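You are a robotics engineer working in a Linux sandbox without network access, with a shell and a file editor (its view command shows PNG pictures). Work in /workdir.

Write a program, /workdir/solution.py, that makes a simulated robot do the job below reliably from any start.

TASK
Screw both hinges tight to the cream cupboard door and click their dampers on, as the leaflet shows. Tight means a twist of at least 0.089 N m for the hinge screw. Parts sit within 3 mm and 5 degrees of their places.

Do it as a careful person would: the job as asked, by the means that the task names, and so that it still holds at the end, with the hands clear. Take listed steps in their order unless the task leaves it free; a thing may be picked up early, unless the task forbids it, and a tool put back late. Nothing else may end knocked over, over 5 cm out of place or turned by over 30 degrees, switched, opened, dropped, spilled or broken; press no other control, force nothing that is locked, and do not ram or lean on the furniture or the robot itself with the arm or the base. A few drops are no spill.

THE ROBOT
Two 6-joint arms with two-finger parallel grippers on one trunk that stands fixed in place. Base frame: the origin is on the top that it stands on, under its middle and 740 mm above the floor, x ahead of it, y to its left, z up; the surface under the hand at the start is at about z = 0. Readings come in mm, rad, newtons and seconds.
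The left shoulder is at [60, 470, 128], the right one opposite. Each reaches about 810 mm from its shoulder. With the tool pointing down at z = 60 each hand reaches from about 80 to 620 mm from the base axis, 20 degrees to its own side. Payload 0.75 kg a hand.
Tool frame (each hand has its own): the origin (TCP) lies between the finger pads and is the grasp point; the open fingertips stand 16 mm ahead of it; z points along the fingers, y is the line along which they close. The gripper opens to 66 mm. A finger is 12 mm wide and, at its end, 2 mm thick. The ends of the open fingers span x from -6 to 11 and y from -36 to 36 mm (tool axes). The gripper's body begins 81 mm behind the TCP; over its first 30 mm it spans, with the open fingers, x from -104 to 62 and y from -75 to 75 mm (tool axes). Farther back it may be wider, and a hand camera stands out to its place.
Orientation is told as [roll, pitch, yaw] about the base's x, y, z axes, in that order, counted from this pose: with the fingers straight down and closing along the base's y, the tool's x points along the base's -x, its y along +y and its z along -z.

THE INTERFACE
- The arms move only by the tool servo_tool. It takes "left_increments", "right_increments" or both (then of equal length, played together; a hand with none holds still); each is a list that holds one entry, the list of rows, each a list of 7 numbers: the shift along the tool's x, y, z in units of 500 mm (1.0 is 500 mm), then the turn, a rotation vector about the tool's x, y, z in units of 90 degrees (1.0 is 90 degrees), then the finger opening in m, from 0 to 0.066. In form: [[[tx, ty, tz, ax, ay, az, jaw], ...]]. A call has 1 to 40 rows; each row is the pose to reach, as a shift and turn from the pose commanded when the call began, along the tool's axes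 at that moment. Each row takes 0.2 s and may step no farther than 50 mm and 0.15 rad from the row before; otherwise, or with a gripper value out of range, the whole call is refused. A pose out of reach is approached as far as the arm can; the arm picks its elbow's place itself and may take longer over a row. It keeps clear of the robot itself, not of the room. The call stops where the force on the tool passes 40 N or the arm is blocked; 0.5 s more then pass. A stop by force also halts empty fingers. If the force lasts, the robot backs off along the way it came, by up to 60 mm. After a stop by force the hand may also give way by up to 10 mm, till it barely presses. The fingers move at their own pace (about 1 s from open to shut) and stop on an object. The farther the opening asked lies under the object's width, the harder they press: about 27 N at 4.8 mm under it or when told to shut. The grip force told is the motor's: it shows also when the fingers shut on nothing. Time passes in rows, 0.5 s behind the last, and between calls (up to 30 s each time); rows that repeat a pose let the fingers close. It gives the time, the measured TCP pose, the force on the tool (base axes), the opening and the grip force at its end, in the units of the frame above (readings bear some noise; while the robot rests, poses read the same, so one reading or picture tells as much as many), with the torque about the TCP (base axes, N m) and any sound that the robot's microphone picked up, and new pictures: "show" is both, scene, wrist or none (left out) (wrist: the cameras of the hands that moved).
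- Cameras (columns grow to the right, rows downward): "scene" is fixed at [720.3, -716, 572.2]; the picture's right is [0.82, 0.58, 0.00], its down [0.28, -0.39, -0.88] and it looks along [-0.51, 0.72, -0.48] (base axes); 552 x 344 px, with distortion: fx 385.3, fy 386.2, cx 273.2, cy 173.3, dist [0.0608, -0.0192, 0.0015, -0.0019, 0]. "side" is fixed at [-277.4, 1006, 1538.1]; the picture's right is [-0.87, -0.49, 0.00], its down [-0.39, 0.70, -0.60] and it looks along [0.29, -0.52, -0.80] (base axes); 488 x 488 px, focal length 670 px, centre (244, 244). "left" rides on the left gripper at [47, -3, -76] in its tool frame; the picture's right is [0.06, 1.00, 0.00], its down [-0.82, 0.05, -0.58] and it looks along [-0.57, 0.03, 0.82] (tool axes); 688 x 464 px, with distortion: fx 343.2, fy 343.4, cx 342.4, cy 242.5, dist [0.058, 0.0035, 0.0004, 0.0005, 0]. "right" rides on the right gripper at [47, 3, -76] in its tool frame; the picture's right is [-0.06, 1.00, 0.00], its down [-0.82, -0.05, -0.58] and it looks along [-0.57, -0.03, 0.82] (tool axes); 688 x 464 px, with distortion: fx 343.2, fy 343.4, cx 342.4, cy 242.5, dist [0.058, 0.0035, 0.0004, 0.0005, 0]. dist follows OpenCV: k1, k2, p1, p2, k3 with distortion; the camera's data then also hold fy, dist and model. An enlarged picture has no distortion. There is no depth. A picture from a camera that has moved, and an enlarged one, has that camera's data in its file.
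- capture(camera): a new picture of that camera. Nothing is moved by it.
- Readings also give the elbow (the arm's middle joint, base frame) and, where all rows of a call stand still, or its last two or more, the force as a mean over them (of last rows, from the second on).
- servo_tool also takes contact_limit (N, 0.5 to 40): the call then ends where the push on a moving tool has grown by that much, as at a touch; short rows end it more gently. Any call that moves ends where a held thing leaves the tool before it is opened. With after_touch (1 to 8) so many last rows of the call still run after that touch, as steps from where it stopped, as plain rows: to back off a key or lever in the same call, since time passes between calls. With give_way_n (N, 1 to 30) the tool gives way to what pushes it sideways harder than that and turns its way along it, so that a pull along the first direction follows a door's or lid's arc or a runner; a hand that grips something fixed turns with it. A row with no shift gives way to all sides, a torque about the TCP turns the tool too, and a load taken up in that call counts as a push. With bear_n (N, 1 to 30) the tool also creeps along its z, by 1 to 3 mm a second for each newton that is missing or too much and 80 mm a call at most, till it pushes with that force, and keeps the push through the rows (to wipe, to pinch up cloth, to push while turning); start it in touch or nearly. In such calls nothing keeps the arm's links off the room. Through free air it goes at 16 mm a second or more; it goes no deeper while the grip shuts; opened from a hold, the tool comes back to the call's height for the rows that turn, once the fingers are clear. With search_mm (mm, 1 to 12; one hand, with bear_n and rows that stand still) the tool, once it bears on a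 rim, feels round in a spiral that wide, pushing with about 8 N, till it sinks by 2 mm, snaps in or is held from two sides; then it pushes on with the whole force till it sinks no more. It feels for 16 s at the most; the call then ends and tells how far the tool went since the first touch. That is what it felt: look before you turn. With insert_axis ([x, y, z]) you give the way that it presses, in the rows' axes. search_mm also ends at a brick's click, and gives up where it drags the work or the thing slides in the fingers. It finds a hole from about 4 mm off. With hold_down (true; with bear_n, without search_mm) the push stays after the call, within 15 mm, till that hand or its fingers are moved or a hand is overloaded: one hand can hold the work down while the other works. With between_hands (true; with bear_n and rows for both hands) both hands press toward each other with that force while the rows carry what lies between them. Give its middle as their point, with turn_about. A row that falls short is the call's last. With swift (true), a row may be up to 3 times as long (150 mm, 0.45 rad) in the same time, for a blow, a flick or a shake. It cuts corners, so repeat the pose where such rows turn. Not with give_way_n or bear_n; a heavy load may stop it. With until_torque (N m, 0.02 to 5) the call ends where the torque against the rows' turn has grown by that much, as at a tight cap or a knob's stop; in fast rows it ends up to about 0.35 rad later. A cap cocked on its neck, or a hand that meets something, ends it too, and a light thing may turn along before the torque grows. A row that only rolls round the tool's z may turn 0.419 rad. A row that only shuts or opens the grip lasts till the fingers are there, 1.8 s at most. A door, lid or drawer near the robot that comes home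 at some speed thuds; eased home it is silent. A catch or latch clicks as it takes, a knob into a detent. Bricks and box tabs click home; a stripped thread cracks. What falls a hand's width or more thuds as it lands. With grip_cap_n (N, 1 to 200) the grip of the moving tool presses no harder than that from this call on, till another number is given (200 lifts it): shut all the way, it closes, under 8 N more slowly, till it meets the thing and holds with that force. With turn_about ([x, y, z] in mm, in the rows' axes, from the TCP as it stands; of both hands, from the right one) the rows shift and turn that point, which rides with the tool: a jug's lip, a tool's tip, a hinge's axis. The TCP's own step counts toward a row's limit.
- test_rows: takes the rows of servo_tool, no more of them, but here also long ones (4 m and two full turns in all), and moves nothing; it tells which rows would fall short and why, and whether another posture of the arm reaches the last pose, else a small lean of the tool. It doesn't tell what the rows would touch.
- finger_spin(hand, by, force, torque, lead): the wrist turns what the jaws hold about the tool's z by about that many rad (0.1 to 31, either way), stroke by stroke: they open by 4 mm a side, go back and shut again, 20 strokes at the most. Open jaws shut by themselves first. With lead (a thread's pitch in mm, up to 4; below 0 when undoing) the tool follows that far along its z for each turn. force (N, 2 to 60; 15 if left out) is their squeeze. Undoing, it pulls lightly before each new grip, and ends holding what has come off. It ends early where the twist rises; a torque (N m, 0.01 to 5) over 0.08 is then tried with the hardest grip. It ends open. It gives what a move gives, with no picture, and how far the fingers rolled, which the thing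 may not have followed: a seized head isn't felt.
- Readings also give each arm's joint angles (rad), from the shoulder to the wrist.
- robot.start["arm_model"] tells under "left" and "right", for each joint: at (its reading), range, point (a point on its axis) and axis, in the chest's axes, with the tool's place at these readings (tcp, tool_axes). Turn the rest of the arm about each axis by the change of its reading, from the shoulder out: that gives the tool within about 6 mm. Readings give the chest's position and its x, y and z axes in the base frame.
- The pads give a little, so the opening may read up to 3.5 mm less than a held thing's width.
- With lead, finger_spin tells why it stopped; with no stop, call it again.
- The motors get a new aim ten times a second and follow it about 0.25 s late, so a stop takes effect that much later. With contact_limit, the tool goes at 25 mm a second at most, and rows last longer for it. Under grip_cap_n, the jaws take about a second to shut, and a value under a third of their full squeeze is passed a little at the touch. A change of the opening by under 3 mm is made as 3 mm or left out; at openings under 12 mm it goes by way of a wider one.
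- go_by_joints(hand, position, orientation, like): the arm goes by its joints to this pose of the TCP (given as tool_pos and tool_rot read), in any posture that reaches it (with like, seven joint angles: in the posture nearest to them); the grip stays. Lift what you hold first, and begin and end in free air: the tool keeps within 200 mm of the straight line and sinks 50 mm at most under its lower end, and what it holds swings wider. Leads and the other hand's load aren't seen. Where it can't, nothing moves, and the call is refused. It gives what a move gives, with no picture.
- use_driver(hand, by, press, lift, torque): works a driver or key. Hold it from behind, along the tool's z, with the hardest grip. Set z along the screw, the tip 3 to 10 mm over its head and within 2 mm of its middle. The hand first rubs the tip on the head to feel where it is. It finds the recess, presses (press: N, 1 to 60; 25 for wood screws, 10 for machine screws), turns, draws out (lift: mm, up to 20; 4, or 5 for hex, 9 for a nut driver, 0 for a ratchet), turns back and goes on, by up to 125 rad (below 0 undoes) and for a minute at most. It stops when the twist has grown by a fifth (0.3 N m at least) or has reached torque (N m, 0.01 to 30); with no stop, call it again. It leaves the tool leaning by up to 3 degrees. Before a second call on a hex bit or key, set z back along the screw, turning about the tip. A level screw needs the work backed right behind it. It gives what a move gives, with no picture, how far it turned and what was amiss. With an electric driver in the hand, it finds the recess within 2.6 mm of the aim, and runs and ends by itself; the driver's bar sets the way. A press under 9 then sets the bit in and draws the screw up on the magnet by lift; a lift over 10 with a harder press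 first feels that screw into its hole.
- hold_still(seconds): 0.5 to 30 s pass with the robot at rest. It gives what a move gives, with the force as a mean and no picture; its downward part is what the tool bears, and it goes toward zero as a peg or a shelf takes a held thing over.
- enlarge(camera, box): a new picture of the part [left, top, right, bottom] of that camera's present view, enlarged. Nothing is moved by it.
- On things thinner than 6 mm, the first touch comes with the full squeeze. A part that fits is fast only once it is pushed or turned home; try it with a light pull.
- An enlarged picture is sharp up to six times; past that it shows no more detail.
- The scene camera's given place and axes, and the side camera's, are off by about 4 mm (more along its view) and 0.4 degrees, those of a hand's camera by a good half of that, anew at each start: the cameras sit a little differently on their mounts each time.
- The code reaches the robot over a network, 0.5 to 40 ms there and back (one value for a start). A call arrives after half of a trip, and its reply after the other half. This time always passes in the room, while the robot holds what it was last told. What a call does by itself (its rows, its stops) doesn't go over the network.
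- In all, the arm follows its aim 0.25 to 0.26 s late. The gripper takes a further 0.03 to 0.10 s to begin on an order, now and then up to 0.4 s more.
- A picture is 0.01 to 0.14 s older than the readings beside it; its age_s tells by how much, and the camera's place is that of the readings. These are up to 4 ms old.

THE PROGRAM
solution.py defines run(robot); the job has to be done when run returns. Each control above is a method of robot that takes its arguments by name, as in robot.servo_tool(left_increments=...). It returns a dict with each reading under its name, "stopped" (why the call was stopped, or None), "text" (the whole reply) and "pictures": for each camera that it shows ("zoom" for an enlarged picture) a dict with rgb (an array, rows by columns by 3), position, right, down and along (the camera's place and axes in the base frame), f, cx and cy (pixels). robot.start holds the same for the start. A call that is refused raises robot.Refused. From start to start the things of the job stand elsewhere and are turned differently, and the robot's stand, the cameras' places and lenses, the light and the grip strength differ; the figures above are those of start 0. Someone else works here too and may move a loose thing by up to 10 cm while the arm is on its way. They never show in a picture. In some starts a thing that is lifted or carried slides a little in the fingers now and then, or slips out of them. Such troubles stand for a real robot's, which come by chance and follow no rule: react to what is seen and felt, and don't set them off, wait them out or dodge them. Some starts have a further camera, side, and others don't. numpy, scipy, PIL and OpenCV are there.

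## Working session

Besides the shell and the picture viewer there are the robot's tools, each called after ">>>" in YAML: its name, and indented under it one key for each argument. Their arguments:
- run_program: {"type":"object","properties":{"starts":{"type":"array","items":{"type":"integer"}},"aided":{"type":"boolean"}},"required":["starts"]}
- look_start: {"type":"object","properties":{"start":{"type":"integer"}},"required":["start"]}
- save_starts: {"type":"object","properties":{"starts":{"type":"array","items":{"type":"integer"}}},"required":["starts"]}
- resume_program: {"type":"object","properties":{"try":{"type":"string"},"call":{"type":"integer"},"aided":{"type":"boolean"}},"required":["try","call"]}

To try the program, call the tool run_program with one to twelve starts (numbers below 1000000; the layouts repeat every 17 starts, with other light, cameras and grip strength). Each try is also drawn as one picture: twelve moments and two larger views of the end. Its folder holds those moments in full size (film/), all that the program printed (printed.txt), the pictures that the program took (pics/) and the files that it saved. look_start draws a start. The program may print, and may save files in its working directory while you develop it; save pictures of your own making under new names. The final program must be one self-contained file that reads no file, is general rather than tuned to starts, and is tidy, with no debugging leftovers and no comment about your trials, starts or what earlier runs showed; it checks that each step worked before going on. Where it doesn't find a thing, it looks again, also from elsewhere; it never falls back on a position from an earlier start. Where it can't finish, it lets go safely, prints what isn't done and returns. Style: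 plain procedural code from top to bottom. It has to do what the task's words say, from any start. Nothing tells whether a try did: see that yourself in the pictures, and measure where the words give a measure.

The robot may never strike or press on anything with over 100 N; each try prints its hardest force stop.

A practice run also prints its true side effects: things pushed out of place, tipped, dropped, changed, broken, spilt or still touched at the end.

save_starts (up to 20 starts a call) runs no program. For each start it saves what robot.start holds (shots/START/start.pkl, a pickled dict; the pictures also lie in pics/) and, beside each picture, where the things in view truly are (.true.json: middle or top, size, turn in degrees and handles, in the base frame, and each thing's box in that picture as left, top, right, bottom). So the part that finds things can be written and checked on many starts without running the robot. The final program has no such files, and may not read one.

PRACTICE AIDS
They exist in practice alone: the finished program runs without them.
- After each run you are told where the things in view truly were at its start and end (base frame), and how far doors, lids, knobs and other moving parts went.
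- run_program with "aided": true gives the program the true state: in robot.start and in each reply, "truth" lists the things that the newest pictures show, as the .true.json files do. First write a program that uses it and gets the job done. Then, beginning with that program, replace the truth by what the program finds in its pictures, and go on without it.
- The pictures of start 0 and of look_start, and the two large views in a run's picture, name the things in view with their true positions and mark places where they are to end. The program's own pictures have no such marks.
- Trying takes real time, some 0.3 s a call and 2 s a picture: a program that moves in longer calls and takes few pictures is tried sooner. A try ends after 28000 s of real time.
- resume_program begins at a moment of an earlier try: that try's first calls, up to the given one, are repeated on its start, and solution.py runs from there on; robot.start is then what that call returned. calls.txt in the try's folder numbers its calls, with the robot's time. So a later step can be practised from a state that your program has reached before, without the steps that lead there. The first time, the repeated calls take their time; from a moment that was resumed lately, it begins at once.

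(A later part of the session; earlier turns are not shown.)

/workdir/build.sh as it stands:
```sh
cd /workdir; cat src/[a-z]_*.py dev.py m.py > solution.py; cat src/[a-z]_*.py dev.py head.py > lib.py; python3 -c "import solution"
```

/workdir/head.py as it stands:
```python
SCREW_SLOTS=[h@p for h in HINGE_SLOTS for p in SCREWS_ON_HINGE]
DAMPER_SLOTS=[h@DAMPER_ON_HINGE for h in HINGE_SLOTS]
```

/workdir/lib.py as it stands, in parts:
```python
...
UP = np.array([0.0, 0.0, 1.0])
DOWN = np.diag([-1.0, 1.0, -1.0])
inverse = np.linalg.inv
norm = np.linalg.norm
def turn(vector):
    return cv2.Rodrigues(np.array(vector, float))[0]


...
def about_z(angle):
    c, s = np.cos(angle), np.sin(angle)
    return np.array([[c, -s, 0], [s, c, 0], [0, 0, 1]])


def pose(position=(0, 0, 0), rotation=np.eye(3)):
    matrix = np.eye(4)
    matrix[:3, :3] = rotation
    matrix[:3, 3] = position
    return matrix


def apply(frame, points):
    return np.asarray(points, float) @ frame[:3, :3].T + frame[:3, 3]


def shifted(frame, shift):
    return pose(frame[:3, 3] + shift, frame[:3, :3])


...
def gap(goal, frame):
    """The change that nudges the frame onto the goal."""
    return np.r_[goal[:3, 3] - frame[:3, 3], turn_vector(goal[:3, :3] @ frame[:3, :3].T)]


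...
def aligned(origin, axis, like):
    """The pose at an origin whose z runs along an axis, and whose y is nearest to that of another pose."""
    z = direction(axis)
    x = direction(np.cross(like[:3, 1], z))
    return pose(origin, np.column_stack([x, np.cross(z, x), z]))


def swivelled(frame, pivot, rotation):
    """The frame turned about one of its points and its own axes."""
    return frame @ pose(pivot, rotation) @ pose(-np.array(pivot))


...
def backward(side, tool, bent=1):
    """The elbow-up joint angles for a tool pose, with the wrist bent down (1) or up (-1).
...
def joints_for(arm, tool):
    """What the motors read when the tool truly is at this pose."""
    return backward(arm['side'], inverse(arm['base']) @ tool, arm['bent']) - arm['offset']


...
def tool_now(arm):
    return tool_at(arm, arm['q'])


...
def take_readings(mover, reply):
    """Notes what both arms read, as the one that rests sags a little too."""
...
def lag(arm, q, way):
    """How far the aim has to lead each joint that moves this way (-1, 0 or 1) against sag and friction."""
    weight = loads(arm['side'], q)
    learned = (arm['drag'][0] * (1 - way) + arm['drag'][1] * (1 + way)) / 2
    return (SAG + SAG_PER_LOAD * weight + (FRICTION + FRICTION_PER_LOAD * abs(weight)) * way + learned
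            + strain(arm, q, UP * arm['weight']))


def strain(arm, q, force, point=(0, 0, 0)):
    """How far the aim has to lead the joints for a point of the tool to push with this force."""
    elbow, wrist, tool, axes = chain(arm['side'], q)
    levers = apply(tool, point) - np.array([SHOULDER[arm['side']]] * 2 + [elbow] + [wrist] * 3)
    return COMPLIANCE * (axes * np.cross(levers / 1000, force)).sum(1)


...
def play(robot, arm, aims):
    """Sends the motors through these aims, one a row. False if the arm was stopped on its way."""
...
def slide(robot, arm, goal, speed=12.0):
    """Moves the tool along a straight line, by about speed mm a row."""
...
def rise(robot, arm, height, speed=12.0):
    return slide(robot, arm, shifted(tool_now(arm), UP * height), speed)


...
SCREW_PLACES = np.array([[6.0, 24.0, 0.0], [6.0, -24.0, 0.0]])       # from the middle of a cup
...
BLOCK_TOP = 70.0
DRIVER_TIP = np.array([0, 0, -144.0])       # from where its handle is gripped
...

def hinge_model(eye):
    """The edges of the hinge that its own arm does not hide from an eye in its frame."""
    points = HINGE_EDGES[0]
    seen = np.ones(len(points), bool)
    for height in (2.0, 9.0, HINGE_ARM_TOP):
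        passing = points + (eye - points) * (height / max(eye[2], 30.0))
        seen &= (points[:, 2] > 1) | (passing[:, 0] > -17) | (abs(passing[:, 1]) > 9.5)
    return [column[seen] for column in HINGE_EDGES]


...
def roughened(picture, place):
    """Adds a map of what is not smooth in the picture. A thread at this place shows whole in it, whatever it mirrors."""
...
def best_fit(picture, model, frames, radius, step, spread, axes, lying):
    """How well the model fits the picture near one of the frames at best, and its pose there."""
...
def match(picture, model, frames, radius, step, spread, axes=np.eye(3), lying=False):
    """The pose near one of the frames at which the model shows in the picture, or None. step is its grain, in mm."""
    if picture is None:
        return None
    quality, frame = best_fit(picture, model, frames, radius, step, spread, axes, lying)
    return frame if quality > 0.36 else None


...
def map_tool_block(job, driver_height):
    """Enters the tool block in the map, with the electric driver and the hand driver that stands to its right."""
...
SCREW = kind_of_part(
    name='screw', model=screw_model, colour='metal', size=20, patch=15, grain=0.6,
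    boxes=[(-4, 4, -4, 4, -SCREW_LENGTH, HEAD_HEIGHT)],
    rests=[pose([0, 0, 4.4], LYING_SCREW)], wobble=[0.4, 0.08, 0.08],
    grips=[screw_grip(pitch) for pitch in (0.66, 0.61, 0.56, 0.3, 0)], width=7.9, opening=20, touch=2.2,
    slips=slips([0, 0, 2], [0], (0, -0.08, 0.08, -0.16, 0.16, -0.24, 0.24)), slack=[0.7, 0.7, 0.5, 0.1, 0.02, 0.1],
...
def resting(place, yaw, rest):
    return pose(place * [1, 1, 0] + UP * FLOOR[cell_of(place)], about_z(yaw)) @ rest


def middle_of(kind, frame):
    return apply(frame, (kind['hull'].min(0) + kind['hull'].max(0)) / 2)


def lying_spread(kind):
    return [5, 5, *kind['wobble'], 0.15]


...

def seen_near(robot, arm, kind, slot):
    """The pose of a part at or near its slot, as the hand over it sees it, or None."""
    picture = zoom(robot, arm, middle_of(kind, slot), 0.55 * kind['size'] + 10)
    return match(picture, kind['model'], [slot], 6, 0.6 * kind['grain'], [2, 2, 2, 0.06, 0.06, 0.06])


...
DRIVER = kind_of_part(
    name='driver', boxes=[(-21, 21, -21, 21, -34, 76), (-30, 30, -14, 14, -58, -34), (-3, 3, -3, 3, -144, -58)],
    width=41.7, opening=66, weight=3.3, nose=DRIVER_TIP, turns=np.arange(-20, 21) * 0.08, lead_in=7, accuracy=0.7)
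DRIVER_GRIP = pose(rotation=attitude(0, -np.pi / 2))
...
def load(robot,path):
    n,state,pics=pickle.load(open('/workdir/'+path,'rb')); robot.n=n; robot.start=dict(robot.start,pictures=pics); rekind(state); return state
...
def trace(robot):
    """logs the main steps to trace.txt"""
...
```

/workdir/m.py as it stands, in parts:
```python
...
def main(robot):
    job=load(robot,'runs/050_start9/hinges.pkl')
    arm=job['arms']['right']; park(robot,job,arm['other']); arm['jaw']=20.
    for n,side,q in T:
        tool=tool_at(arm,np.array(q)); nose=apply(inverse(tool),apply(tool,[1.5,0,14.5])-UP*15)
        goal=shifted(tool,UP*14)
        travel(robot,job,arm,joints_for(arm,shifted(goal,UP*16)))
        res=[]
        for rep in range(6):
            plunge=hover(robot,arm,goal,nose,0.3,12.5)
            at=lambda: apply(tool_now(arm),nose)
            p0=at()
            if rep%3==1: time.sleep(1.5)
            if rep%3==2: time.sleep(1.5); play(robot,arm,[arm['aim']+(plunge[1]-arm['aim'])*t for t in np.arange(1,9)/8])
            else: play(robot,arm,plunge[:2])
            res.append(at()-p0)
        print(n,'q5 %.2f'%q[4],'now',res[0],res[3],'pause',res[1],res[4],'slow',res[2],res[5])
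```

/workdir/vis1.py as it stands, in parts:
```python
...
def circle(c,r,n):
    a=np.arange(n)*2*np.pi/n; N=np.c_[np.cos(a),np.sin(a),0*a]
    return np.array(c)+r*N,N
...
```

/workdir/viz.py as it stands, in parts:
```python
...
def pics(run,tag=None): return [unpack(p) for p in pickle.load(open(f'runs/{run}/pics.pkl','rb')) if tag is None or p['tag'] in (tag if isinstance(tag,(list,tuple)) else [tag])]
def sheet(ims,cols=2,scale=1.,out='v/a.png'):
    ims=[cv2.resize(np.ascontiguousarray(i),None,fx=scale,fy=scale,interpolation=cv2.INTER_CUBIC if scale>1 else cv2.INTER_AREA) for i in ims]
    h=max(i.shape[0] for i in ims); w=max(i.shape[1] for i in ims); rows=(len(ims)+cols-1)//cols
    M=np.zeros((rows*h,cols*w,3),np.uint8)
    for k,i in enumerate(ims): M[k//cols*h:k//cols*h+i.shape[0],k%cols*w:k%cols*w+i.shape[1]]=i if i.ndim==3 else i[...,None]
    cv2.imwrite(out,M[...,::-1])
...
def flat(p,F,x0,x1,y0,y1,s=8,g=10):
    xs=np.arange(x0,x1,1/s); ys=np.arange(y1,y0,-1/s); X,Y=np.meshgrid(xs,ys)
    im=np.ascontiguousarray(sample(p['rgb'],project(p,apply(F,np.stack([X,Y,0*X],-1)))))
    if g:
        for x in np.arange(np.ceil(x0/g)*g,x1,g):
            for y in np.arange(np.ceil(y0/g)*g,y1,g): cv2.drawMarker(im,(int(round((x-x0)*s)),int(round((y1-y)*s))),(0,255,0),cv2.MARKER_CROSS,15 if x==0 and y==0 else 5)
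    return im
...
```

View /workdir/v/a.png

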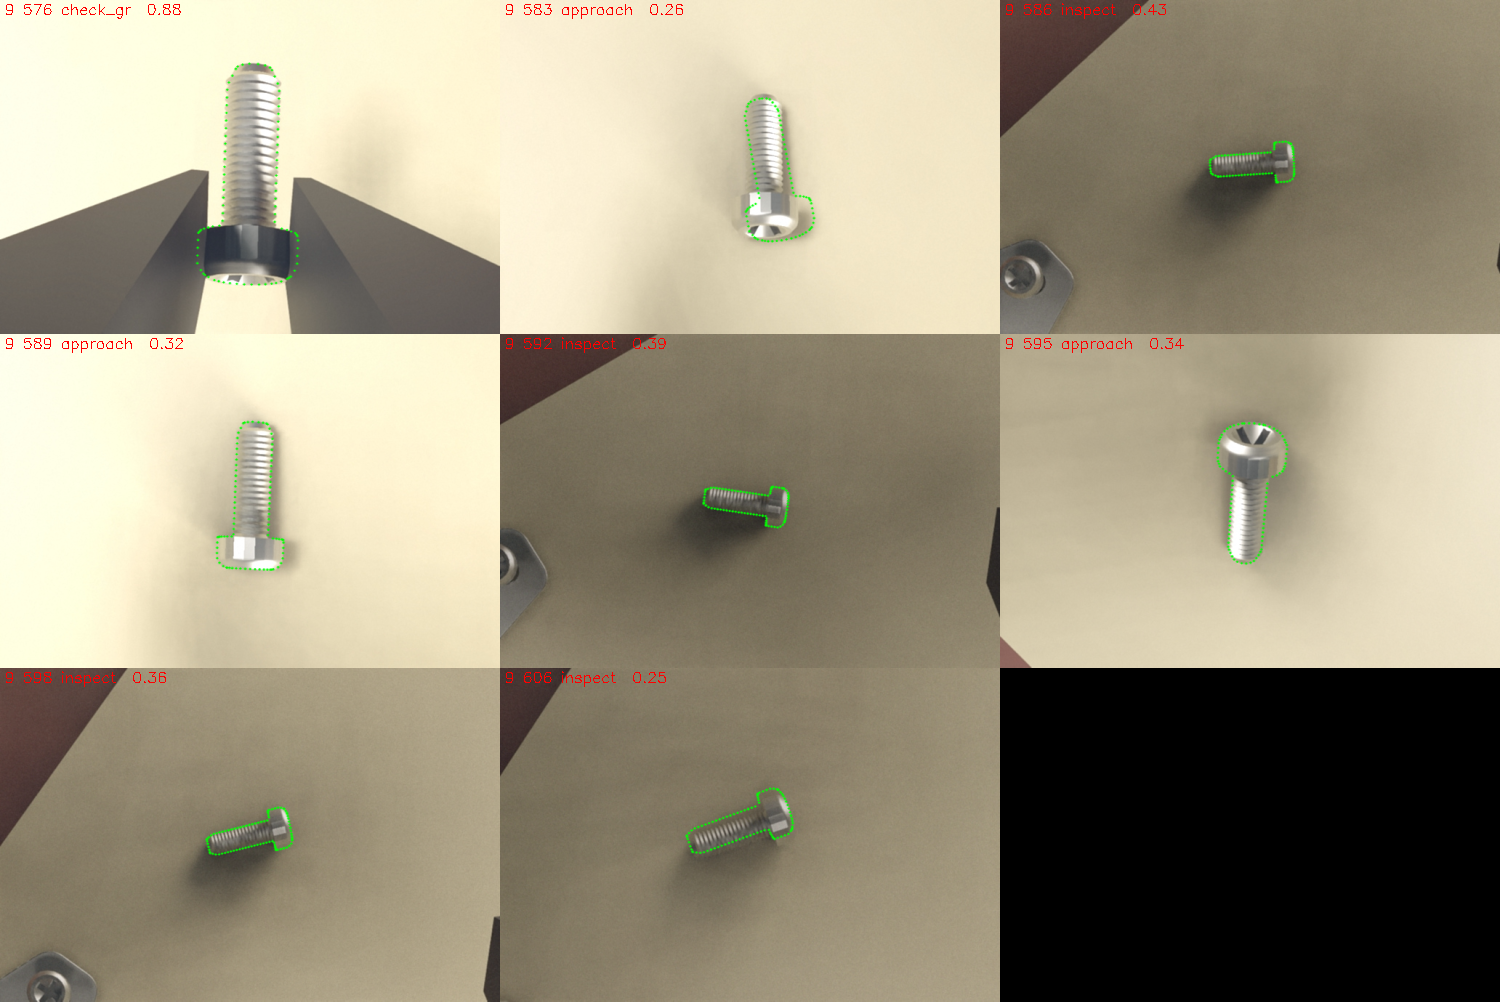

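```bash
cd /workdir; python3 - <<'E'
from viz import *
ims=[]
for run in ('050_start9','050_start0','050_start13','050_start7','050_start4','050_start8'):
    for p in pics(run,'seen_near')[:2]:
        name,q,F,F0=p['fits'][0]
        if name!='hinge_model': continue
        for s in SCREW_PLACES:
            G=F@pose(s); im=flat(p,G,-6,6,-6,6,s=15,g=0).copy()
            eye=apply(inverse(G),p['pose'][:3,3]); c=np.array([0,0,-2.8]); c=c+(eye-c)*2.8/(eye[2]+2.8)
            cv2.circle(im,(90,90),48,(0,255,0),1); cv2.circle(im,(int(90+c[0]*15),int(90-c[1]*15)),35,(255,0,0),1)
            cv2.putText(im,'%s %d'%(run[9:],G[1,3]),(2,12),0,0.45,(0,0,255),1); ims.append(im)
sheet(ims,8)
E
```

```text
(no output)
```

View /workdir/v/a.png

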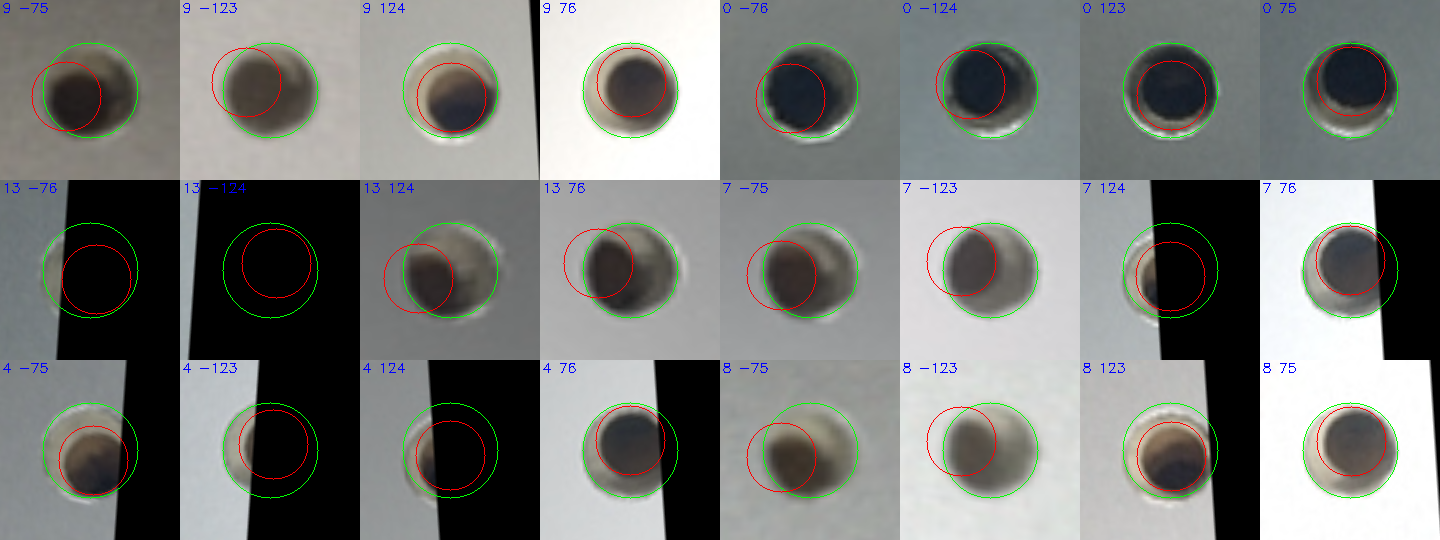

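```bash
cd /workdir; cat > t.py <<'E'
from viz import *
import sys
rows=[]
for run in sys.argv[1:]:
    for p in pics(run,['approach','inspect']):
        if 'fits' not in p or p['fits'][0][0]!='screw_model': continue
        name,q,F,F0=p['fits'][0]; kind=SCREW
        if p['tag']=='approach':
            m=middle_of(kind,F0); frames=[swivelled(pose(),m,about_z(s*0.18))@F0 for s in range(9)]; rad,step=12,0.42
        else:
            frames=[resting(F0[:3,3],y,kind['rests'][0]) for y in np.arange(0,2*np.pi,0.18)]; rad,step=16,0.6
        q2,F2=best_fit(roughened(p,F0[:3,3]),screw_model,frames,rad,step,lying_spread(kind),np.eye(3),True)
        rows.append((p['tag'][:3],F[2,3]>15,q,q2,norm(gap(F,F2)[:2]),norm(F[:3,2]-F2[:3,2])))
        if q<0.5 or q2<0.5 or rows[-1][4]>0.7: print(run[9:],p['n'],'%s door%d %.2f -> %.2f  d %.1f a %.2f'%rows[-1])
R=np.array([r[2:] for r in rows]); g=R[:,0]>0.5; print(g.sum(),np.percentile(R[g],[10,50,90],axis=0))
E
python3 t.py 050_start9 050_start0 050_start13 050_start4 | awk '!/0.0. -> 0.0./' 
```

```text
9 197 ins door0 0.53 -> 0.66  d 1.4 a 0.10
9 268 app door0 0.54 -> 0.45  d 2.5 a 0.22
9 317 app door1 0.43 -> 0.43  d 1.0 a 0.08
9 319 app door1 0.38 -> 0.41  d 1.2 a 0.20
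9 322 app door1 0.37 -> 0.47  d 1.1 a 0.20
9 338 app door0 0.60 -> 0.50  d 2.3 a 0.24
9 477 app door0 0.60 -> 0.42  d 0.9 a 0.16
9 583 app door1 0.26 -> 0.55  d 1.0 a 0.19
9 586 ins door1 0.43 -> 0.56  d 0.1 a 0.04
9 589 app door1 0.32 -> 0.43  d 2.3 a 0.10
9 592 ins door1 0.39 -> 0.52  d 0.1 a 0.07
9 595 app door1 0.34 -> 0.58  d 0.1 a 0.03
9 598 ins door1 0.36 -> 0.45  d 0.2 a 0.02
9 606 ins door1 0.25 -> 0.43  d 1.5 a 0.12
9 613 ins door0 0.50 -> 0.64  d 0.1 a 0.02
9 643 app door0 0.55 -> 0.53  d 0.8 a 0.09
9 712 app door0 0.48 -> 0.62  d 0.3 a 0.02
9 755 ins door0 0.29 -> 0.46  d 4.2 a 0.01
9 757 ins door0 0.22 -> 0.27  d 1.9 a 0.17
9 759 ins door0 0.28 -> 0.37  d 8.4 a 1.95
9 761 ins door0 0.21 -> 0.27  d 0.9 a 1.48
9 765 ins door0 0.28 -> 0.23  d 0.4 a 0.04
9 768 ins door0 0.27 -> 0.32  d 25.1 a 0.42
9 770 ins door0 0.24 -> 0.29  d 4.0 a 1.99
9 772 ins door0 0.14 -> 0.28  d 1.0 a 0.12
9 797 ins door1 0.25 -> 0.47  d 0.4 a 0.24
9 801 ins door0 0.34 -> 0.39  d 4.2 a 0.02
9 803 ins door0 0.25 -> 0.28  d 1.4 a 0.18
9 805 ins door0 0.29 -> 0.27  d 1.3 a 0.11
9 811 ins door0 0.32 -> 0.32  d 4.3 a 0.16
9 817 ins door0 0.16 -> 0.26  d 17.6 a 1.06
9 850 ins door0 0.23 -> 0.33  d 13.3 a 1.38
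9 852 ins door0 0.26 -> 0.38  d 4.3 a 0.03
9 854 ins door0 0.22 -> 0.26  d 5.7 a 1.36
9 857 ins door0 0.32 -> 0.30  d 0.8 a 0.07
9 1001 ins door0 0.29 -> 0.30  d 13.6 a 0.18
9 1003 ins door0 0.25 -> 0.29  d 14.5 a 1.98
9 1005 ins door0 0.21 -> 0.33  d 8.2 a 1.97
9 1008 ins door0 0.40 -> 0.32  d 0.9 a 0.09
9 1015 ins door0 0.30 -> 0.28  d 0.8 a 0.20
9 1020 ins door1 0.29 -> 0.53  d 1.9 a 0.15
9 1025 ins door0 0.26 -> 0.32  d 28.4 a 0.24
9 1027 ins door0 0.25 -> 0.27  d 2.9 a 1.99
9 1054 ins door1 0.27 -> 0.46  d 2.2 a 0.41
9 1057 ins door0 0.29 -> 0.28  d 11.6 a 0.14
9 1059 ins door0 0.22 -> 0.27  d 4.8 a 0.13
9 1061 ins door0 0.27 -> 0.39  d 13.5 a 1.96
9 1063 ins door0 0.24 -> 0.30  d 9.0 a 0.18
9 1066 ins door0 0.29 -> 0.30  d 19.8 a 0.05
9 1069 ins door0 0.24 -> 0.26  d 19.7 a 0.20
9 1071 ins door0 0.16 -> 0.23  d 3.9 a 0.06
9 1096 ins door1 0.45 -> 0.56  d 2.2 a 0.14
9 1099 app door1 0.29 -> 0.50  d 0.1 a 0.01
9 1102 ins door1 0.35 -> 0.51  d 0.1 a 0.02
9 1110 ins door1 0.34 -> 0.51  d 0.1 a 0.08
9 1113 ins door0 0.23 -> 0.37  d 4.2 a 0.14
9 1115 ins door0 0.27 -> 0.31  d 9.9 a 0.08
9 1118 ins door0 0.23 -> 0.24  d 2.5 a 1.50
9 1121 ins door0 0.39 -> 0.39  d 0.8 a 0.17
9 1124 ins door0 0.31 -> 0.28  d 0.5 a 0.08
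9 1127 ins door0 0.27 -> 0.33  d 1.2 a 0.18
9 1129 ins door0 0.28 -> 0.28  d 22.9 a 0.14
9 1153 ins door1 0.47 -> 0.60  d 0.2 a 0.03
9 1155 app door1 0.36 -> 0.43  d 0.1 a 0.06
0 369 app door0 0.43 -> 0.70  d 0.2 a 0.03
0 386 app door0 0.44 -> 0.70  d 0.2 a 0.02
13 237 app door0 0.49 -> 0.61  d 1.0 a 0.12
4 201 ins door0 0.48 -> 0.61  d 0.2 a 0.01
4 203 app door0 0.44 -> 0.56  d 0.2 a 0.01
4 282 app door0 0.53 -> 0.48  d 2.3 a 0.26
4 335 app door0 0.41 -> 0.54  d 0.1 a 0.03
4 370 ins door0 0.47 -> 0.56  d 2.2 a 0.11
4 372 app door0 0.52 -> 0.45  d 1.2 a 0.18
4 374 ins door0 0.55 -> 0.63  d 2.2 a 0.13
4 377 ins door0 0.25 -> 0.32  d 8.5 a 1.95
4 379 ins door0 0.30 -> 0.40  d 8.2 a 1.98
4 381 ins door0 0.11 -> 0.17  d 0.3 a 1.55
4 383 ins door0 0.21 -> 0.30  d 13.1 a 1.40
4 386 ins door0 0.23 -> 0.30  d 1.8 a 0.11
48 [[0.52 0.52 0.04 0.01]
 [0.57 0.63 0.17 0.03]
 [0.64 0.74 1.25 0.15]]
```

```bash
cd /workdir; python3 - <<'E'
import glob,re,numpy as np
out=[]
for f in sorted(glob.glob('runs/050*/trace.txt')):
    S=[];row=[]
    for l in open(f):
        if ' sight_bit ' in l:
            v=re.findall(r'\[(.*?)\]',l)
            S.append(np.array(v[-1].split(),float) if len(v)==2 else None)
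        if ' locate_bit ' in l:
            G=[s/np.linalg.norm(s) for s in S if s is not None]
            row.append('%d/%d:%s'%(len(G),len(S),','.join('%.1f'%np.linalg.norm(np.cross(G[-1],g)) for g in G[:-1]))); S=[]
    print(f[5:-10],' '.join(row))
E
grep -h -E "STOP" runs/050_start*/trace.txt | cut -c1-220; grep -B8 -m1 STOP runs/050_start0/trace.txt | cut -c1-170
```

```text
050_start0 2/2:1.0 2/2:1.0 3/3:0.9,0.3 2/2:1.0 4/4:0.9,0.4,0.9 2/2:1.0 2/2:0.9 2/2:1.0
050_start13 2/2:1.0 3/3:0.7,0.6 2/2:1.0 3/3:0.8,0.7 3/3:0.8,0.6 2/2:1.0 2/2:1.0 2/2:0.7 2/2:0.8
050_start4 3/3:0.9,0.6 3/3:1.0,0.5 3/3:0.9,0.5 2/2:1.0 2/2:1.0 2/2:1.0 2/2:0.9 2/2:0.9
050_start7 3/3:0.7,0.5 3/3:0.7,0.6 2/2:1.0 2/2:1.0 2/2:1.0 2/2:1.0 2/2:1.0 2/2:0.8 6/6:0.4,0.6,0.2,0.5,0.2
050_start8 3/3:0.8,0.7 2/2:1.0 2/2:1.0 3/3:1.0,0.8 2/2:1.0 2/2:1.0 4/4:0.9,0.3,0.6 2/2:0.8
050_start9 2/2:1.0 2/2:1.0 2/2:1.0 6/6:0.5,0.6,0.3,0.5,0.7 2/2:1.0 2/2:1.0 3/3:0.8,0.4
533-534 play STOP r stopped in row 5 (right hand): the force on the tool passed its limit at 40 N (the readings are from after the stop); the commanded pose is now the measured one () [-92.41  87.57 164.91] 41.80
535-536 play STOP r stopped in row 6 (right hand): the force on the tool passed its limit at 40 N (the readings are from after the stop); the commanded pose is now the measured one () [-90.97  82.41 164.73] 41.80
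185-186 play STOP l stopped in row 6 (left hand): the held thing left the tool; the commanded pose is now the measured one () [-260.09  254.82   37.82] 0.00
686-687 play STOP l stopped in row 6 (left hand): the held thing left the tool; the commanded pose is now the measured one () [ 37.05 471.09  32.8 ] 0.00
524   play in feed nose [-93.83  76.47  31.88] tips [-93.64  91.06 175.84] F (0.80 3.40 7.80) 
525   play in feed nose [-94.05  76.06  29.01] tips [-94.    91.71 172.86] F (-0.60 0.60 5.30) 
526   play in feed nose [-94.08  75.77  27.11] tips [-93.79  91.55 170.94] F (1.10 3.00 8.50) 
527   play in feed nose [-94.09  76.01  25.27] tips [-93.95  91.53 169.13] F (0.20 1.80 7.80) 
528   play in feed nose [-93.84  75.82  23.69] tips [-93.79  91.44 167.53] F (0.50 1.60 6.60) 
529   play in feed nose [-94.21  76.12  21.72] tips [-94.17  91.73 165.57] F (0.70 1.30 7.80) 
530   play in feed nose [-93.7   77.18  20.86] tips [-95.26  92.11 164.77] F (0.10 0.40 7.70) click
512-532 drive_screw True
533-534 play STOP r stopped in row 5 (right hand): the force on the tool passed its limit at 40 N (the readings are from after the stop); the commanded pose is now the me
```

```bash
cd /workdir; grep -l "held thing left" runs/050*/trace.txt; for f in $(grep -l "held thing left" runs/050*/trace.txt); do grep -B4 -A22 "held thing left" $f | grep -v -E 'best_fit|register|hover' | cut -c1-150; echo; done; awk -F'[- ]' '$1>=532 && $1<=560' runs/050_start0/trace.txt | grep -v -E 'best_fit|register|feed'| cut -c1-120; python3 - <<'E'
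import pickle,numpy as np
np.set_printoptions(precision=2,suppress=True,linewidth=200)
L=pickle.load(open('runs/050_start0/log.pkl','rb'))
for n,name,k,r in L:
    if 529<=n<=539 and name!='enlarge':
        rows=np.array(list(k.values())[0][0]) if name=='servo_tool' else None
        print(n,name,list(k)[0][:5],'' if rows is None else (len(rows),rows[-1,:3]*500),r['right_tool_pos'],r['right_ft_force'],np.array(r['right_joint angles']),r['left_tool_pos'],(r['stopped'] or '')[:30])
E
```

```text
runs/050_start13/trace.txt
178-178 choose_way l 0
183   play in pick nose [-251.32  219.95    1.9 ] tips [-258.96  256.42    9.77] F (0.70 -1.40 4.90) 
185-186 play STOP l stopped in row 6 (left hand): the held thing left the tool; the commanded pose is now the measured one () [-260.09  254.82   37.82
180-186 pick l hinge True [-252.05  223.43   16.72] w 0.00
186-186 fit_hinge l False [-100.5  100.    20.8] 
186-190 lay_down None
193-193 choose_way l 0
198   play in pick nose [-249.56  219.68    2.74] tips [-259.19  255.7    10.48] F (-0.50 -2.90 4.70) 
202-202 find_load l True held [-35.25   0.22  15.28] p0 skew-0 w 16.10 at [-249.32  222.4    45.17]
195-202 pick l hinge True [-249.94  223.4    16.52] w 16.10
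204-204 find_load l True held [-34.35   0.15  18.96] p5 skew0 w 16.10 at [-99.69 102.27  47.77]
210-210 find_load l True held [-34.52   0.1   19.18] p5 skew1 w 16.10 at [-100.72  100.25   34.36]
211   play in set_in nose [-100.3    99.45    7.06] tips [-135.05   99.51   21.04] F (0.20 1.20 10.00) 
204-211 set_in l True  
215-216 seen_near [0.07 0.5  0.13 0.   0.01 0.  ]
202-216 fit_hinge l True [-100.5  100.    20.8] 
116-216 install hinge left 0 t 494.80
--
677-677 choose_way l None
684   play in pick nose [ 36.   472.44   0.05] tips [ 36.2  472.77   5.05] F (2.20 0.60 4.00) 
686-687 play STOP l stopped in row 6 (left hand): the held thing left the tool; the commanded pose is now the measured one () [ 37.05 471.09  32.8 ] 0
679-687 pick l damper True [ 35.86 472.3    0.52] w 0.00
687-691 lay_down None
694-694 relay_way 9.25 l <[-36.  36.  18.] z[0. 0. 1.]>
694-694 choose_way l None
699   play in pick nose [ 24.42 474.59   0.78] tips [ 24.39 474.69   5.78] F (1.40 0.30 3.20) 
703-703 find_load l True held [ 0.83 -0.01 21.64] p-1 skew1 w 22.40 at [ 26.49 473.54  27.49]
696-703 pick l damper True [ 25.41 474.8    0.62] w 22.40
703-703 relay_way 10.85 l <[ 51. 399.   0.] z[0. 0. 1.]>
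706-706 find_load l True held [ 0.87  0.1  21.71] p-1 skew1 w 22.40 at [ 50.94 398.16  24.16]
703-711 lay_down <[ 51. 399.   0.] z[0. 0. 1.]>
711-711 relay_way 10.79 l <[ 24. 327.   0.] z[0. 0. 1.]>
711-711 choose_way l 1
715   play in pick nose [ 50.42 398.49  -0.67] tips [ 50.48 398.48   4.33] F (2.70 0.90 3.50) 
719-719 find_load l True held [-0.85  0.2  20.23] p-1 skew0 w 22.40 at [ 53.1  398.48  27.74]

533-534 play STOP r stopped in row 5 (right hand): the force on the tool passed its limit at 40 N (the readings are from
533-534 travel FAILED r [ 0.74 -0.28  2.45  0.72 -0.54 -0.46] stopped in row 5 (right hand): the force on the tool passe
532-534 return_driver False
535-536 play STOP r stopped in row 6 (right hand): the force on the tool passed its limit at 40 N (the readings are from
534-536 travel FAILED r [ 0.74 -0.28  2.45  0.72 -0.54 -0.46] stopped in row 6 (right hand): the force on the tool passe
534-536 return_driver False
539-540 sight_bit [139.65  -1.3   47.97] [-200.34  168.14  135.18]
542-543 sight_bit [139.25  -1.45  49.58] [101.81 173.37 122.28]
538-543 locate_bit True [140.09  -2.36  48.67] tip [28.39  9.02 19.88]
545-546 sight_bit [140.91  -7.25  56.5 ] [-180.41   32.05  115.33]
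548-549 sight_bit [137.38  -1.38  48.68] [ 36.93 199.83  94.11]
544-549 locate_bit True [138.64  -2.33  48.09] tip [ 2.86  0.05 27.19]
549-552 hover r True at [ -35.36 -307.     76.99] miss [ 0.28  0.69 -0.01]
553   play in return_driver nose [ -34.44 -308.35   55.57] tips [ -21.12 -301.7   197.11] F (0.60 0.30 3.60) clickclick
558-559 find_handle <[ -37.2 -310.4  150.3] z[ 0. -0.  1.]> [-1.57 -2.68  0.32] [0.19 0.   2.48] tool [ -34.42 -306.76  
560-562 bend_wrist True
536-562 return_driver True
529 servo_tool right (5, array([ 1.58, -0.22,  0.17])) [367.6, 143.9, 171.9] [0.7, 1.3, 7.8] [ 0.97  0.68  0.    1.35 -1.   -0.57  0.98] [209.5, 329.0, 124.7] 
530 servo_tool right (5, array([ 1.96, -0.27,  0.21])) [366.7, 144.3, 171.0] [0.1, 0.4, 7.7] [ 0.98  0.68  0.    1.35 -0.99 -0.57  0.96] [209.5, 329.0, 124.6] 
531 servo_tool right (2, array([-35.21,   7.56,  -1.33])) [366.7, 144.3, 171.1] [-0.8, -1.2, -4.6] [ 0.97  0.68  0.    1.35 -0.99 -0.58  0.96] [209.5, 329.0, 124.6] 
532 servo_tool right (7, array([-51.33,   6.41,  -4.73])) [366.7, 145.5, 172.5] [7.6, 10.2, -23.7] [ 0.98  0.67  0.    1.32 -1.12 -0.53  1.1 ] [209.5, 329.0, 124.5] 
533 servo_tool left_ (11, array([   5.26,  205.67, -189.76])) [366.8, 145.9, 173.3] [9.5, 12.2, -22.6] [ 0.98  0.67  0.    1.32 -1.13 -0.53  1.1 ] [310.6, 469.3, 340.2] 
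534 servo_tool right (24, array([  15.01,  -89.28, -384.63])) [368.0, 140.6, 173.5] [-8.1, -13.8, 1.3] [ 0.97  0.65  0.    1.33 -1.2  -0.51  1.19] [311.1, 469.2, 340.5] stopped in row 5 (right hand):
535 go_by_joints hand  [367.9, 141.2, 173.6] [5.1, 4.7, -2.9] [ 0.97  0.65  0.    1.33 -1.2  -0.51  1.19] [310.9, 469.0, 340.4] 
536 servo_tool right (25, array([   3.46,  -86.14, -385.17])) [368.7, 135.8, 174.2] [-7.8, -13.9, 0.0] [ 0.96  0.63  0.    1.34 -1.27 -0.49  1.27] [310.9, 468.9, 340.4] stopped in row 6 (right hand):
537 go_by_joints hand  [368.8, 135.9, 174.7] [-1.9, -0.5, -3.7] [ 0.96  0.63  0.    1.34 -1.28 -0.5   1.27] [310.9, 468.9, 340.4] 
538 servo_tool right (26, array([  15.29,  -88.25, -379.5 ])) [407.5, -247.7, 227.4] [7.3, 5.3, -4.0] [ 0.73 -0.27  0.    2.46  0.71 -0.54 -0.46] [310.9, 468.9, 340.3] 
539 servo_tool left_ (27, array([  74.04, -571.16,  142.76])) [407.1, -248.5, 226.7] [5.8, 3.0, -3.8] [ 0.73 -0.28  0.    2.46  0.72 -0.55 -0.46] [281.1, -97.7, 171.3] 
```

```bash
cd /workdir; python3 - <<'E'
import glob,pickle,re,numpy as np
np.set_printoptions(precision=1,suppress=True,linewidth=200)
for f in sorted(glob.glob('runs/050*/trace.txt')+glob.glob('runs/04[5-9]*/trace.txt')):
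    ends=[int(re.match(r'\d+-(\d+)',l).group(1)) for l in open(f) if ' drive_screw ' in l]
    if not ends: continue
    L={a:d for a,b,c,d in pickle.load(open(f.replace('trace.txt','log.pkl'),'rb'))}
    for n in ends:
        try: P=np.array([L[k]['right_tool_pos'] for k in (n-2,n-1,n)]); print(f[5:-10],n,P[1]-P[0],P[2]-P[1],'F',*[np.array(L[k]['right_ft_force']) for k in (n-2,n-1,n)],'M',L[n-1]['right_moment'])
        except Exception as e: pass
E
```

```text
Traceback (most recent call last):
  File "<stdin>", line 4, in <module>
AttributeError: 'NoneType' object has no attribute 'group'
```

```bash
cd /workdir; python3 - <<'E'
import glob,pickle,re,numpy as np
np.set_printoptions(precision=1,suppress=True,linewidth=200)
for f in sorted(glob.glob('runs/050*/trace.txt')+glob.glob('runs/04[5-9]*/trace.txt')):
    ends=[int(m.group(1)) for m in (re.match(r'\d+-(\d+) drive_screw ',l) for l in open(f)) if m]
    if not ends: continue
    L={a:d for a,b,c,d in pickle.load(open(f.replace('trace.txt','log.pkl'),'rb'))}
    for n in ends:
        try: P=np.array([L[k]['right_tool_pos'] for k in (n-2,n-1,n)]); print(f[5:-10],n,P[1]-P[0],P[2]-P[1],'F',*[np.array(L[k]['right_ft_force']) for k in (n-2,n-1,n)])
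        except Exception as e: pass
E
```

```text
046_start6 428 [-0.1  0.   0.1] [2.1 0.  6.2] F [2.1 4.  8.6] [ 2.6  5.7 -5.3] [  4.1   8.7 -19.1]
046_start6 453 [-0.3  0.1  0. ] [-0.1 -0.8 32.8] F [ 0.7 -1.9  8.6] [-0.4 -1.3 -4. ] [ -0.2  -0.1 -11.4]
046_start6 481 [-0.5  0.2  0.2] [ 1.  -1.2 34. ] F [0.3 1.6 9.5] [-0.1  2.1 -4.7] [  0.   -0.7 -12.1]
046_start6 507 [-0.1  0.   0.1] [-0.6 -0.8 34.2] F [-0.7 -0.3  8.2] [ 1.1  1.7 -6.9] [ -2.6   1.2 -12. ]
047_start2 445 [-0.5  0.1 -0.1] [ 1.  -1.   0.9] F [0.5 5.2 6.2] [-1.6 -0.2 -4. ] [  5.1   9.9 -25.1]
047_start2 482 [-0.5  0.2 -0.1] [ 1.2 -0.7 32.1] F [-0.1  1.1  7.4] [-1.2  1.4 -6.8] [  0.6  -0.4 -10.5]
047_start2 507 [-0.5  0.3 -0.1] [-1.4 -0.7 32.6] F [0.  1.  8.2] [ 2.5  6.2 -5.6] [ -0.4   1.  -11.2]
047_start2 538 [-0.6  0.3 -0.1] [-0.3 -1.8 35.5] F [-1.   1.3  8. ] [ 0.3  2.8 -8.7] [ -1.    0.9 -11.8]
048_start1 566 [-0.3 -0.2  0.3] [ 0.2  0.1 32.8] F [ 1.   1.4 10.7] [ 2.2  2.8 -2.6] [ -0.6   1.5 -10.8]
048_start1 593 [0.1 0.  0.2] [-0.3 -0.8 33.9] F [0.3 1.4 9.1] [ 4.   4.6 -3.3] [  0.7   0.1 -11.2]
048_start1 622 [0.1 0.1 0.1] [ 0.9 -0.1 35.2] F [-0.2 -1.5  7.2] [-0.5 -2.8 -3.9] [ -1.    0.6 -12. ]
048_start1 647 [-0.3  0.   0.4] [ 0.1  0.4 36.7] F [ 0.6  0.1 11.2] [ 3.9  3.1 -3.9] [ -0.4   0.6 -11.9]
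050_start0 452 [-0.3  0.   0.1] [-2.7 -0.1  7.5] F [2.9 4.3 9.1] [-0.6  0.3 -4.4] [  1.3   1.8 -24.2]
050_start0 483 [ 0.2 -0.1  0.1] [-2.9  1.3 34.6] F [-2.3 -1.4  8.4] [-0.8 -3.1 -2.5] [ -1.5   0.4 -10.4]
050_start0 512 [-0.7  0.2  0.1] [-0.8  0.4 31.9] F [-1.2 -0.4  7.8] [ 0.9  1.1 -3. ] [  0.5   0.5 -10.1]
050_start0 532 [0.  0.  0.1] [0.  1.2 1.4] F [0.1 0.4 7.7] [-0.8 -1.2 -4.6] [  7.6  10.2 -23.7]
050_start13 529 [ 0.2 -0.2  0. ] [-2.6 -3.7 15.5] F [-0.3  1.4  9.4] [ 0.2  1.  -1.2] [  0.4   1.1 -22.9]
050_start13 585 [-0.1  0.   0. ] [-1.1 -0.8 29.5] F [1.1 0.7 6.9] [ 2.6  4.1 -6.8] [ -0.7   0.  -12.4]
050_start13 616 [0.4 0.1 0. ] [ 0.5 -1.7 32.7] F [ 0.3  0.2 10.1] [ 1.7  3.  -4.8] [  0.5  -0.2 -11.1]
050_start13 644 [ 0.4 -0.4 -0.1] [-0.5 -1.1 34.7] F [2.1 1.9 9.5] [ 5.7  8.7 -8.4] [-1.2  0.3 -8.3]
050_start4 475 [ 0.3 -0.2  0.1] [-1.   0.9 33.8] F [-0.7 -2.8  8.5] [ 0.4 -1.7 -2.4] [ 1.4  0.9 -9.3]
050_start4 509 [0.  0.  0.2] [-0.8  0.  35.2] F [ 1.6 -1.2  8. ] [ 0.5 -1.5 -2.3] [  1.9  -0.4 -12.1]
050_start4 532 [ 0.2 -0.2  0.2] [-1.5  1.   0.9] F [-0.5 -1.8  8. ] [ 0.3 -0.2 -3.1] [  3.7  10.1 -24. ]
050_start4 561 [-0.1  0.   0.2] [-0.9 -1.   4.8] F [ 1.3 -0.9  8.3] [ 2.5  1.5 -5.2] [  7.2   8.4 -25. ]
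050_start7 415 [0.1 0.  0. ] [-0.6  0.4 34.6] F [-0.6 -0.6  7.8] [ 0.3 -0.3 -8.4] [  0.6  -1.  -11. ]
050_start7 446 [0. 0. 0.] [-3.6  1.  23.3] F [ 2.3  1.1 10.4] [ 2.1  1.8 -6.3] [  0.8   0.6 -13.3]
050_start7 476 [ 0.2 -0.1  0.1] [-2.1 -0.1  1.2] F [1.3 0.9 8.3] [ 2.1  4.3 -3.1] [  5.5   8.4 -24.9]
050_start7 505 [-0.1  0.1  0. ] [-1.2 -2.4  6.7] F [3.3 2.2 8. ] [ 2.6  1.3 -4.9] [  2.4   2.3 -23.1]
050_start8 418 [-0.2  0.1  0.1] [ 0.6 -0.1 34.4] F [0.2 1.7 3.9] [-0.8  1.5 -3.9] [  1.   -0.5 -11.1]
050_start8 439 [-0.2 -0.3  0. ] [-2.7 -0.5 19. ] F [0.3 0.  8.3] [-0.4 -0.8 -4.3] [ -0.8   1.5 -23.3]
050_start8 472 [-0.2  0.2  0.1] [-0.9  1.3  0.9] F [0.9 1.4 6.8] [ 0.1 -0.4 -4.8] [  5.3  10.4 -23.3]
050_start8 502 [-0.2  0.1  0.1] [-0.5 -1.5  3.7] F [-0.1  1.6  8.5] [-0.7  0.3 -5.6] [  3.3   5.4 -24.7]
050_start9 898 [0.  0.1 0. ] [ 0.4  1.  35.3] F [1.8 1.3 7. ] [-1.7 -0.8 -5.2] [ -0.7   0.1 -12.1]
050_start9 926 [0.  0.1 0. ] [-3.   1.  22.5] F [1.7 0.1 8.1] [-0.5 -0.8 -3. ] [  1.2   1.  -22.8]
050_start9 952 [ 0.  -0.1  0. ] [-0.8  0.5  0.9] F [-0.3  1.1  7.2] [ 1.5  4.7 -4.2] [  4.1   7.7 -25. ]
050_start9 1325 [0.1 0.  0. ] [-1.1  2.1 32.4] F [-0.7 -0.9  8.3] [-2.1 -6.3 -3. ] [  0.9  -0.1 -11.4]
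```

```bash
cd /workdir; cat >> dev.py <<'E'
def revive(robot,run,name='screws'):
    """job state at the resumed moment of a run, from its log"""
    import re
    job=load(robot,'runs/%s/%s.pkl'%(run,name)); L=pickle.load(open('/workdir/runs/%s/log.pkl'%run,'rb')); aims={}
    for n,nm,k,r in L:
        if nm=='go_by_joints': aims[k['hand']]=pose(k['position'],Rotation.from_euler('xyz',k['orientation']).as_matrix()@DOWN)
        if nm=='servo_tool':
            s=list(k)[0].split('_')[0]; row=np.array(k[s+'_increments'][0][-1]); job['arms'][s]['jaw']=row[6]*1000
            if s in aims: aims[s]=aims[s]@pose(row[:3]*500,turn(row[3:6]*np.pi/2))
        if r.get('time')==robot.start['time']: break
    robot.n=n; take_readings(job['arms']['left'],r)
    for s,a in job['arms'].items(): a['aim']=backward(s,aims[s],a['bent'])
    arm=job['arms']['right']; tip=None
    for l in open('/workdir/runs/%s/trace.txt'%run):
        m=re.match(r'\d+-(\d+) locate_bit True \[(.*?)\]',l)
        if m and int(m.group(1))<=n: tip=np.array(m.group(2).split(),float)
    if tip is not None and arm['width']<45:
        arm['load'],arm['weight']=DRIVER,DRIVER['weight']; arm['held']=aligned(tip,-tip,inverse(DRIVER_GRIP))@pose(-DRIVER_TIP); job['home']=job['driver']; map_tool_block(job,BLOCK_TOP+2)
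    return job
E
cat > m.py <<'E'
def main(robot):
    run,var=open('/workdir/v/variant.txt').read().split()
    job=revive(robot,run); arm=job['arms']['right']; tip=apply(arm['held'],DRIVER_TIP); p0=apply(tool_now(arm),tip)
    def tell(t):
        tr=robot.capture(camera='left').get('truth',[])
        print(t,apply(tool_now(arm),tip)-p0,'F',arm['reply']['right_ft_force'],'M',arm['reply']['right_moment'],[(x['name'][-5:],x.get('tilt'),x.get('now'),x.get('pivot'),x.get('foot_top_z')) for x in tr if 'door' in x['name'] or 'shaft' in x['name']])
    tell('start'); q=arm['q']; tool=tool_now(arm); way=np.sign(joints_for(arm,shifted(tool,UP*10))-q)
    if var=='A':
        for f in (2,5,8,12,16):
            play(robot,arm,[q+lag(arm,q,way)+strain(arm,q,UP*f,tip)]*3); tell(f)
            if (apply(tool_now(arm),tip)-p0)[2]>8: break
    if var[0]=='B':
        a=float(var[1:])
        slide(robot,arm,swivelled(pose(),p0,about_z(a))@tool); tell('turned')
        for h in (8,12,15): rise(robot,arm,h,4); tell(h)
E
sh build.sh; echo "050_start8 A" > v/variant.txt
```

```text
(no output)
```

>>> resume_program:
  try: "050_start8"
  call: 471
  aided: true

```text
start 8: the program ran to its end; ended at 1050 s after 7 calls; force stops 0; side effects: hinge tools power is still touched; picture: runs/053_start8/film.png
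truly, at the start (base frame, mm): cup hinge middle [270.0, 455.0, 11.0], turned -154.0 degrees; cup hinge middle [183.0, 222.0, 11.0], turned -106.0 degrees; hinge damper middle [410.0, 414.0, 9.0], turned 142.0 degrees; hinge screw middle [132.0, -141.0, 3.0], turned -162.0 degrees; hinge damper middle [200.0, 60.0, 9.0], turned -13.0 degrees; hinge screw middle [139.0, -82.0, 3.0], turned 175.0 degrees; electric cross screwdriver middle [470.0, -308.0, 159.0], turned -125.0 degrees; way bar (green end pushed in: it drives in; red: o middle [466.0, -306.0, 108.0], slid to 5.0 (shut -5.0, open 5.0); cupboard door middle [430.0, -20.0, 9.0], turned -90.0 degrees; cross screwdriver middle [423.0, -378.0, 101.0], turned -125.0 degrees; electric cross screwdriver shaft middle [470.0, -309.0, 55.0], turned to 0.0 degrees (shut 0.0, open 360.0); tool block middle [446.0, -344.0, 35.0], turned -125.0 degrees; leaflet middle [694.0, -41.0, 133.0], turned -90.0 degrees
truly, at the end (base frame, mm): cup hinge middle [294.0, -120.0, 22.0], turned -90.0 degrees; cup hinge middle [294.0, 80.0, 22.0], turned -90.0 degrees; hinge damper middle [410.0, 414.0, 9.0], turned 142.0 degrees; hinge screw middle [335.0, -96.0, 14.0], turned -115.0 degrees; hinge screw middle [335.0, -144.0, 14.0], turned -108.0 degrees; hinge damper middle [200.0, 60.0, 9.0], turned -13.0 degrees; hinge screw middle [335.0, 56.0, 25.0], turned -106.0 degrees; hinge screw middle [336.0, 104.0, 14.0], turned -130.0 degrees; electric cross screwdriver middle [335.0, 104.0, 189.0], turned -22.0 degrees; way bar (green end pushed in: it drives in; red: o middle [334.0, 101.0, 138.0], slid to 5.0 (shut -5.0, open 5.0); electric cross screwdriver shaft middle [337.0, 108.0, 85.0], turned to -7042.4 degrees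 (shut 0.0, open 360.0); cupboard door middle [430.0, -20.0, 9.0], turned -90.0 degrees; leaflet middle [694.0, -41.0, 133.0], turned -90.0 degrees
truly, parts that move: way bar (green end pushed in: it drives in; red: o slides from -5 (shut) to 5 (open) mm: 5 at the start, 5 to 5 on the way, 5 at the end; electric cross screwdriver shaft turns from 0 (shut) to 360 (open) degrees: 0 at the start, -7042.4 to 0 on the way, -7042.4 at the end
start [0. 0. 0.] F [0.1, -0.4, -4.8] M [0.05, -0.14, 0.08] [('shaft', None, -7042.4, [336.0, 104.0, 21.0], None), (' door', 0, None, None, [0.0, 18.0])]
2 [ 0.26 -0.19  0.08] F [0.0, -2.2, -11.2] M [0.3, -0.06, 0.21] [('shaft', None, -7042.4, [336.0, 104.0, 21.0], None), (' door', 0, None, None, [0.0, 18.0])]
5 [0.34 0.05 0.37] F [1.4, -0.7, -12.0] M [-0.11, 0.2, 0.22] [('shaft', None, -7042.4, [336.0, 104.0, 21.0], None), (' door', 0, None, None, [0.0, 18.0])]
8 [ 2.49  6.   15.  ] F [0.3, 1.4, -9.4] M [-0.18, 0.03, -0.07] [('shaft', None, -7042.4, [338.0, 110.0, 36.0], None), (' door', 0, None, None, [0.0, 18.0])]
```

```bash
cd /workdir; echo "050_start8 B0.06" > v/variant.txt; tail -5 solution.py
```

```text
            if (apply(tool_now(arm),tip)-p0)[2]>8: break
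    if var[0]=='B':
        a=float(var[1:])
        slide(robot,arm,swivelled(pose(),p0,about_z(a))@tool); tell('turned')
        for h in (8,12,15): rise(robot,arm,h,4); tell(h)
```

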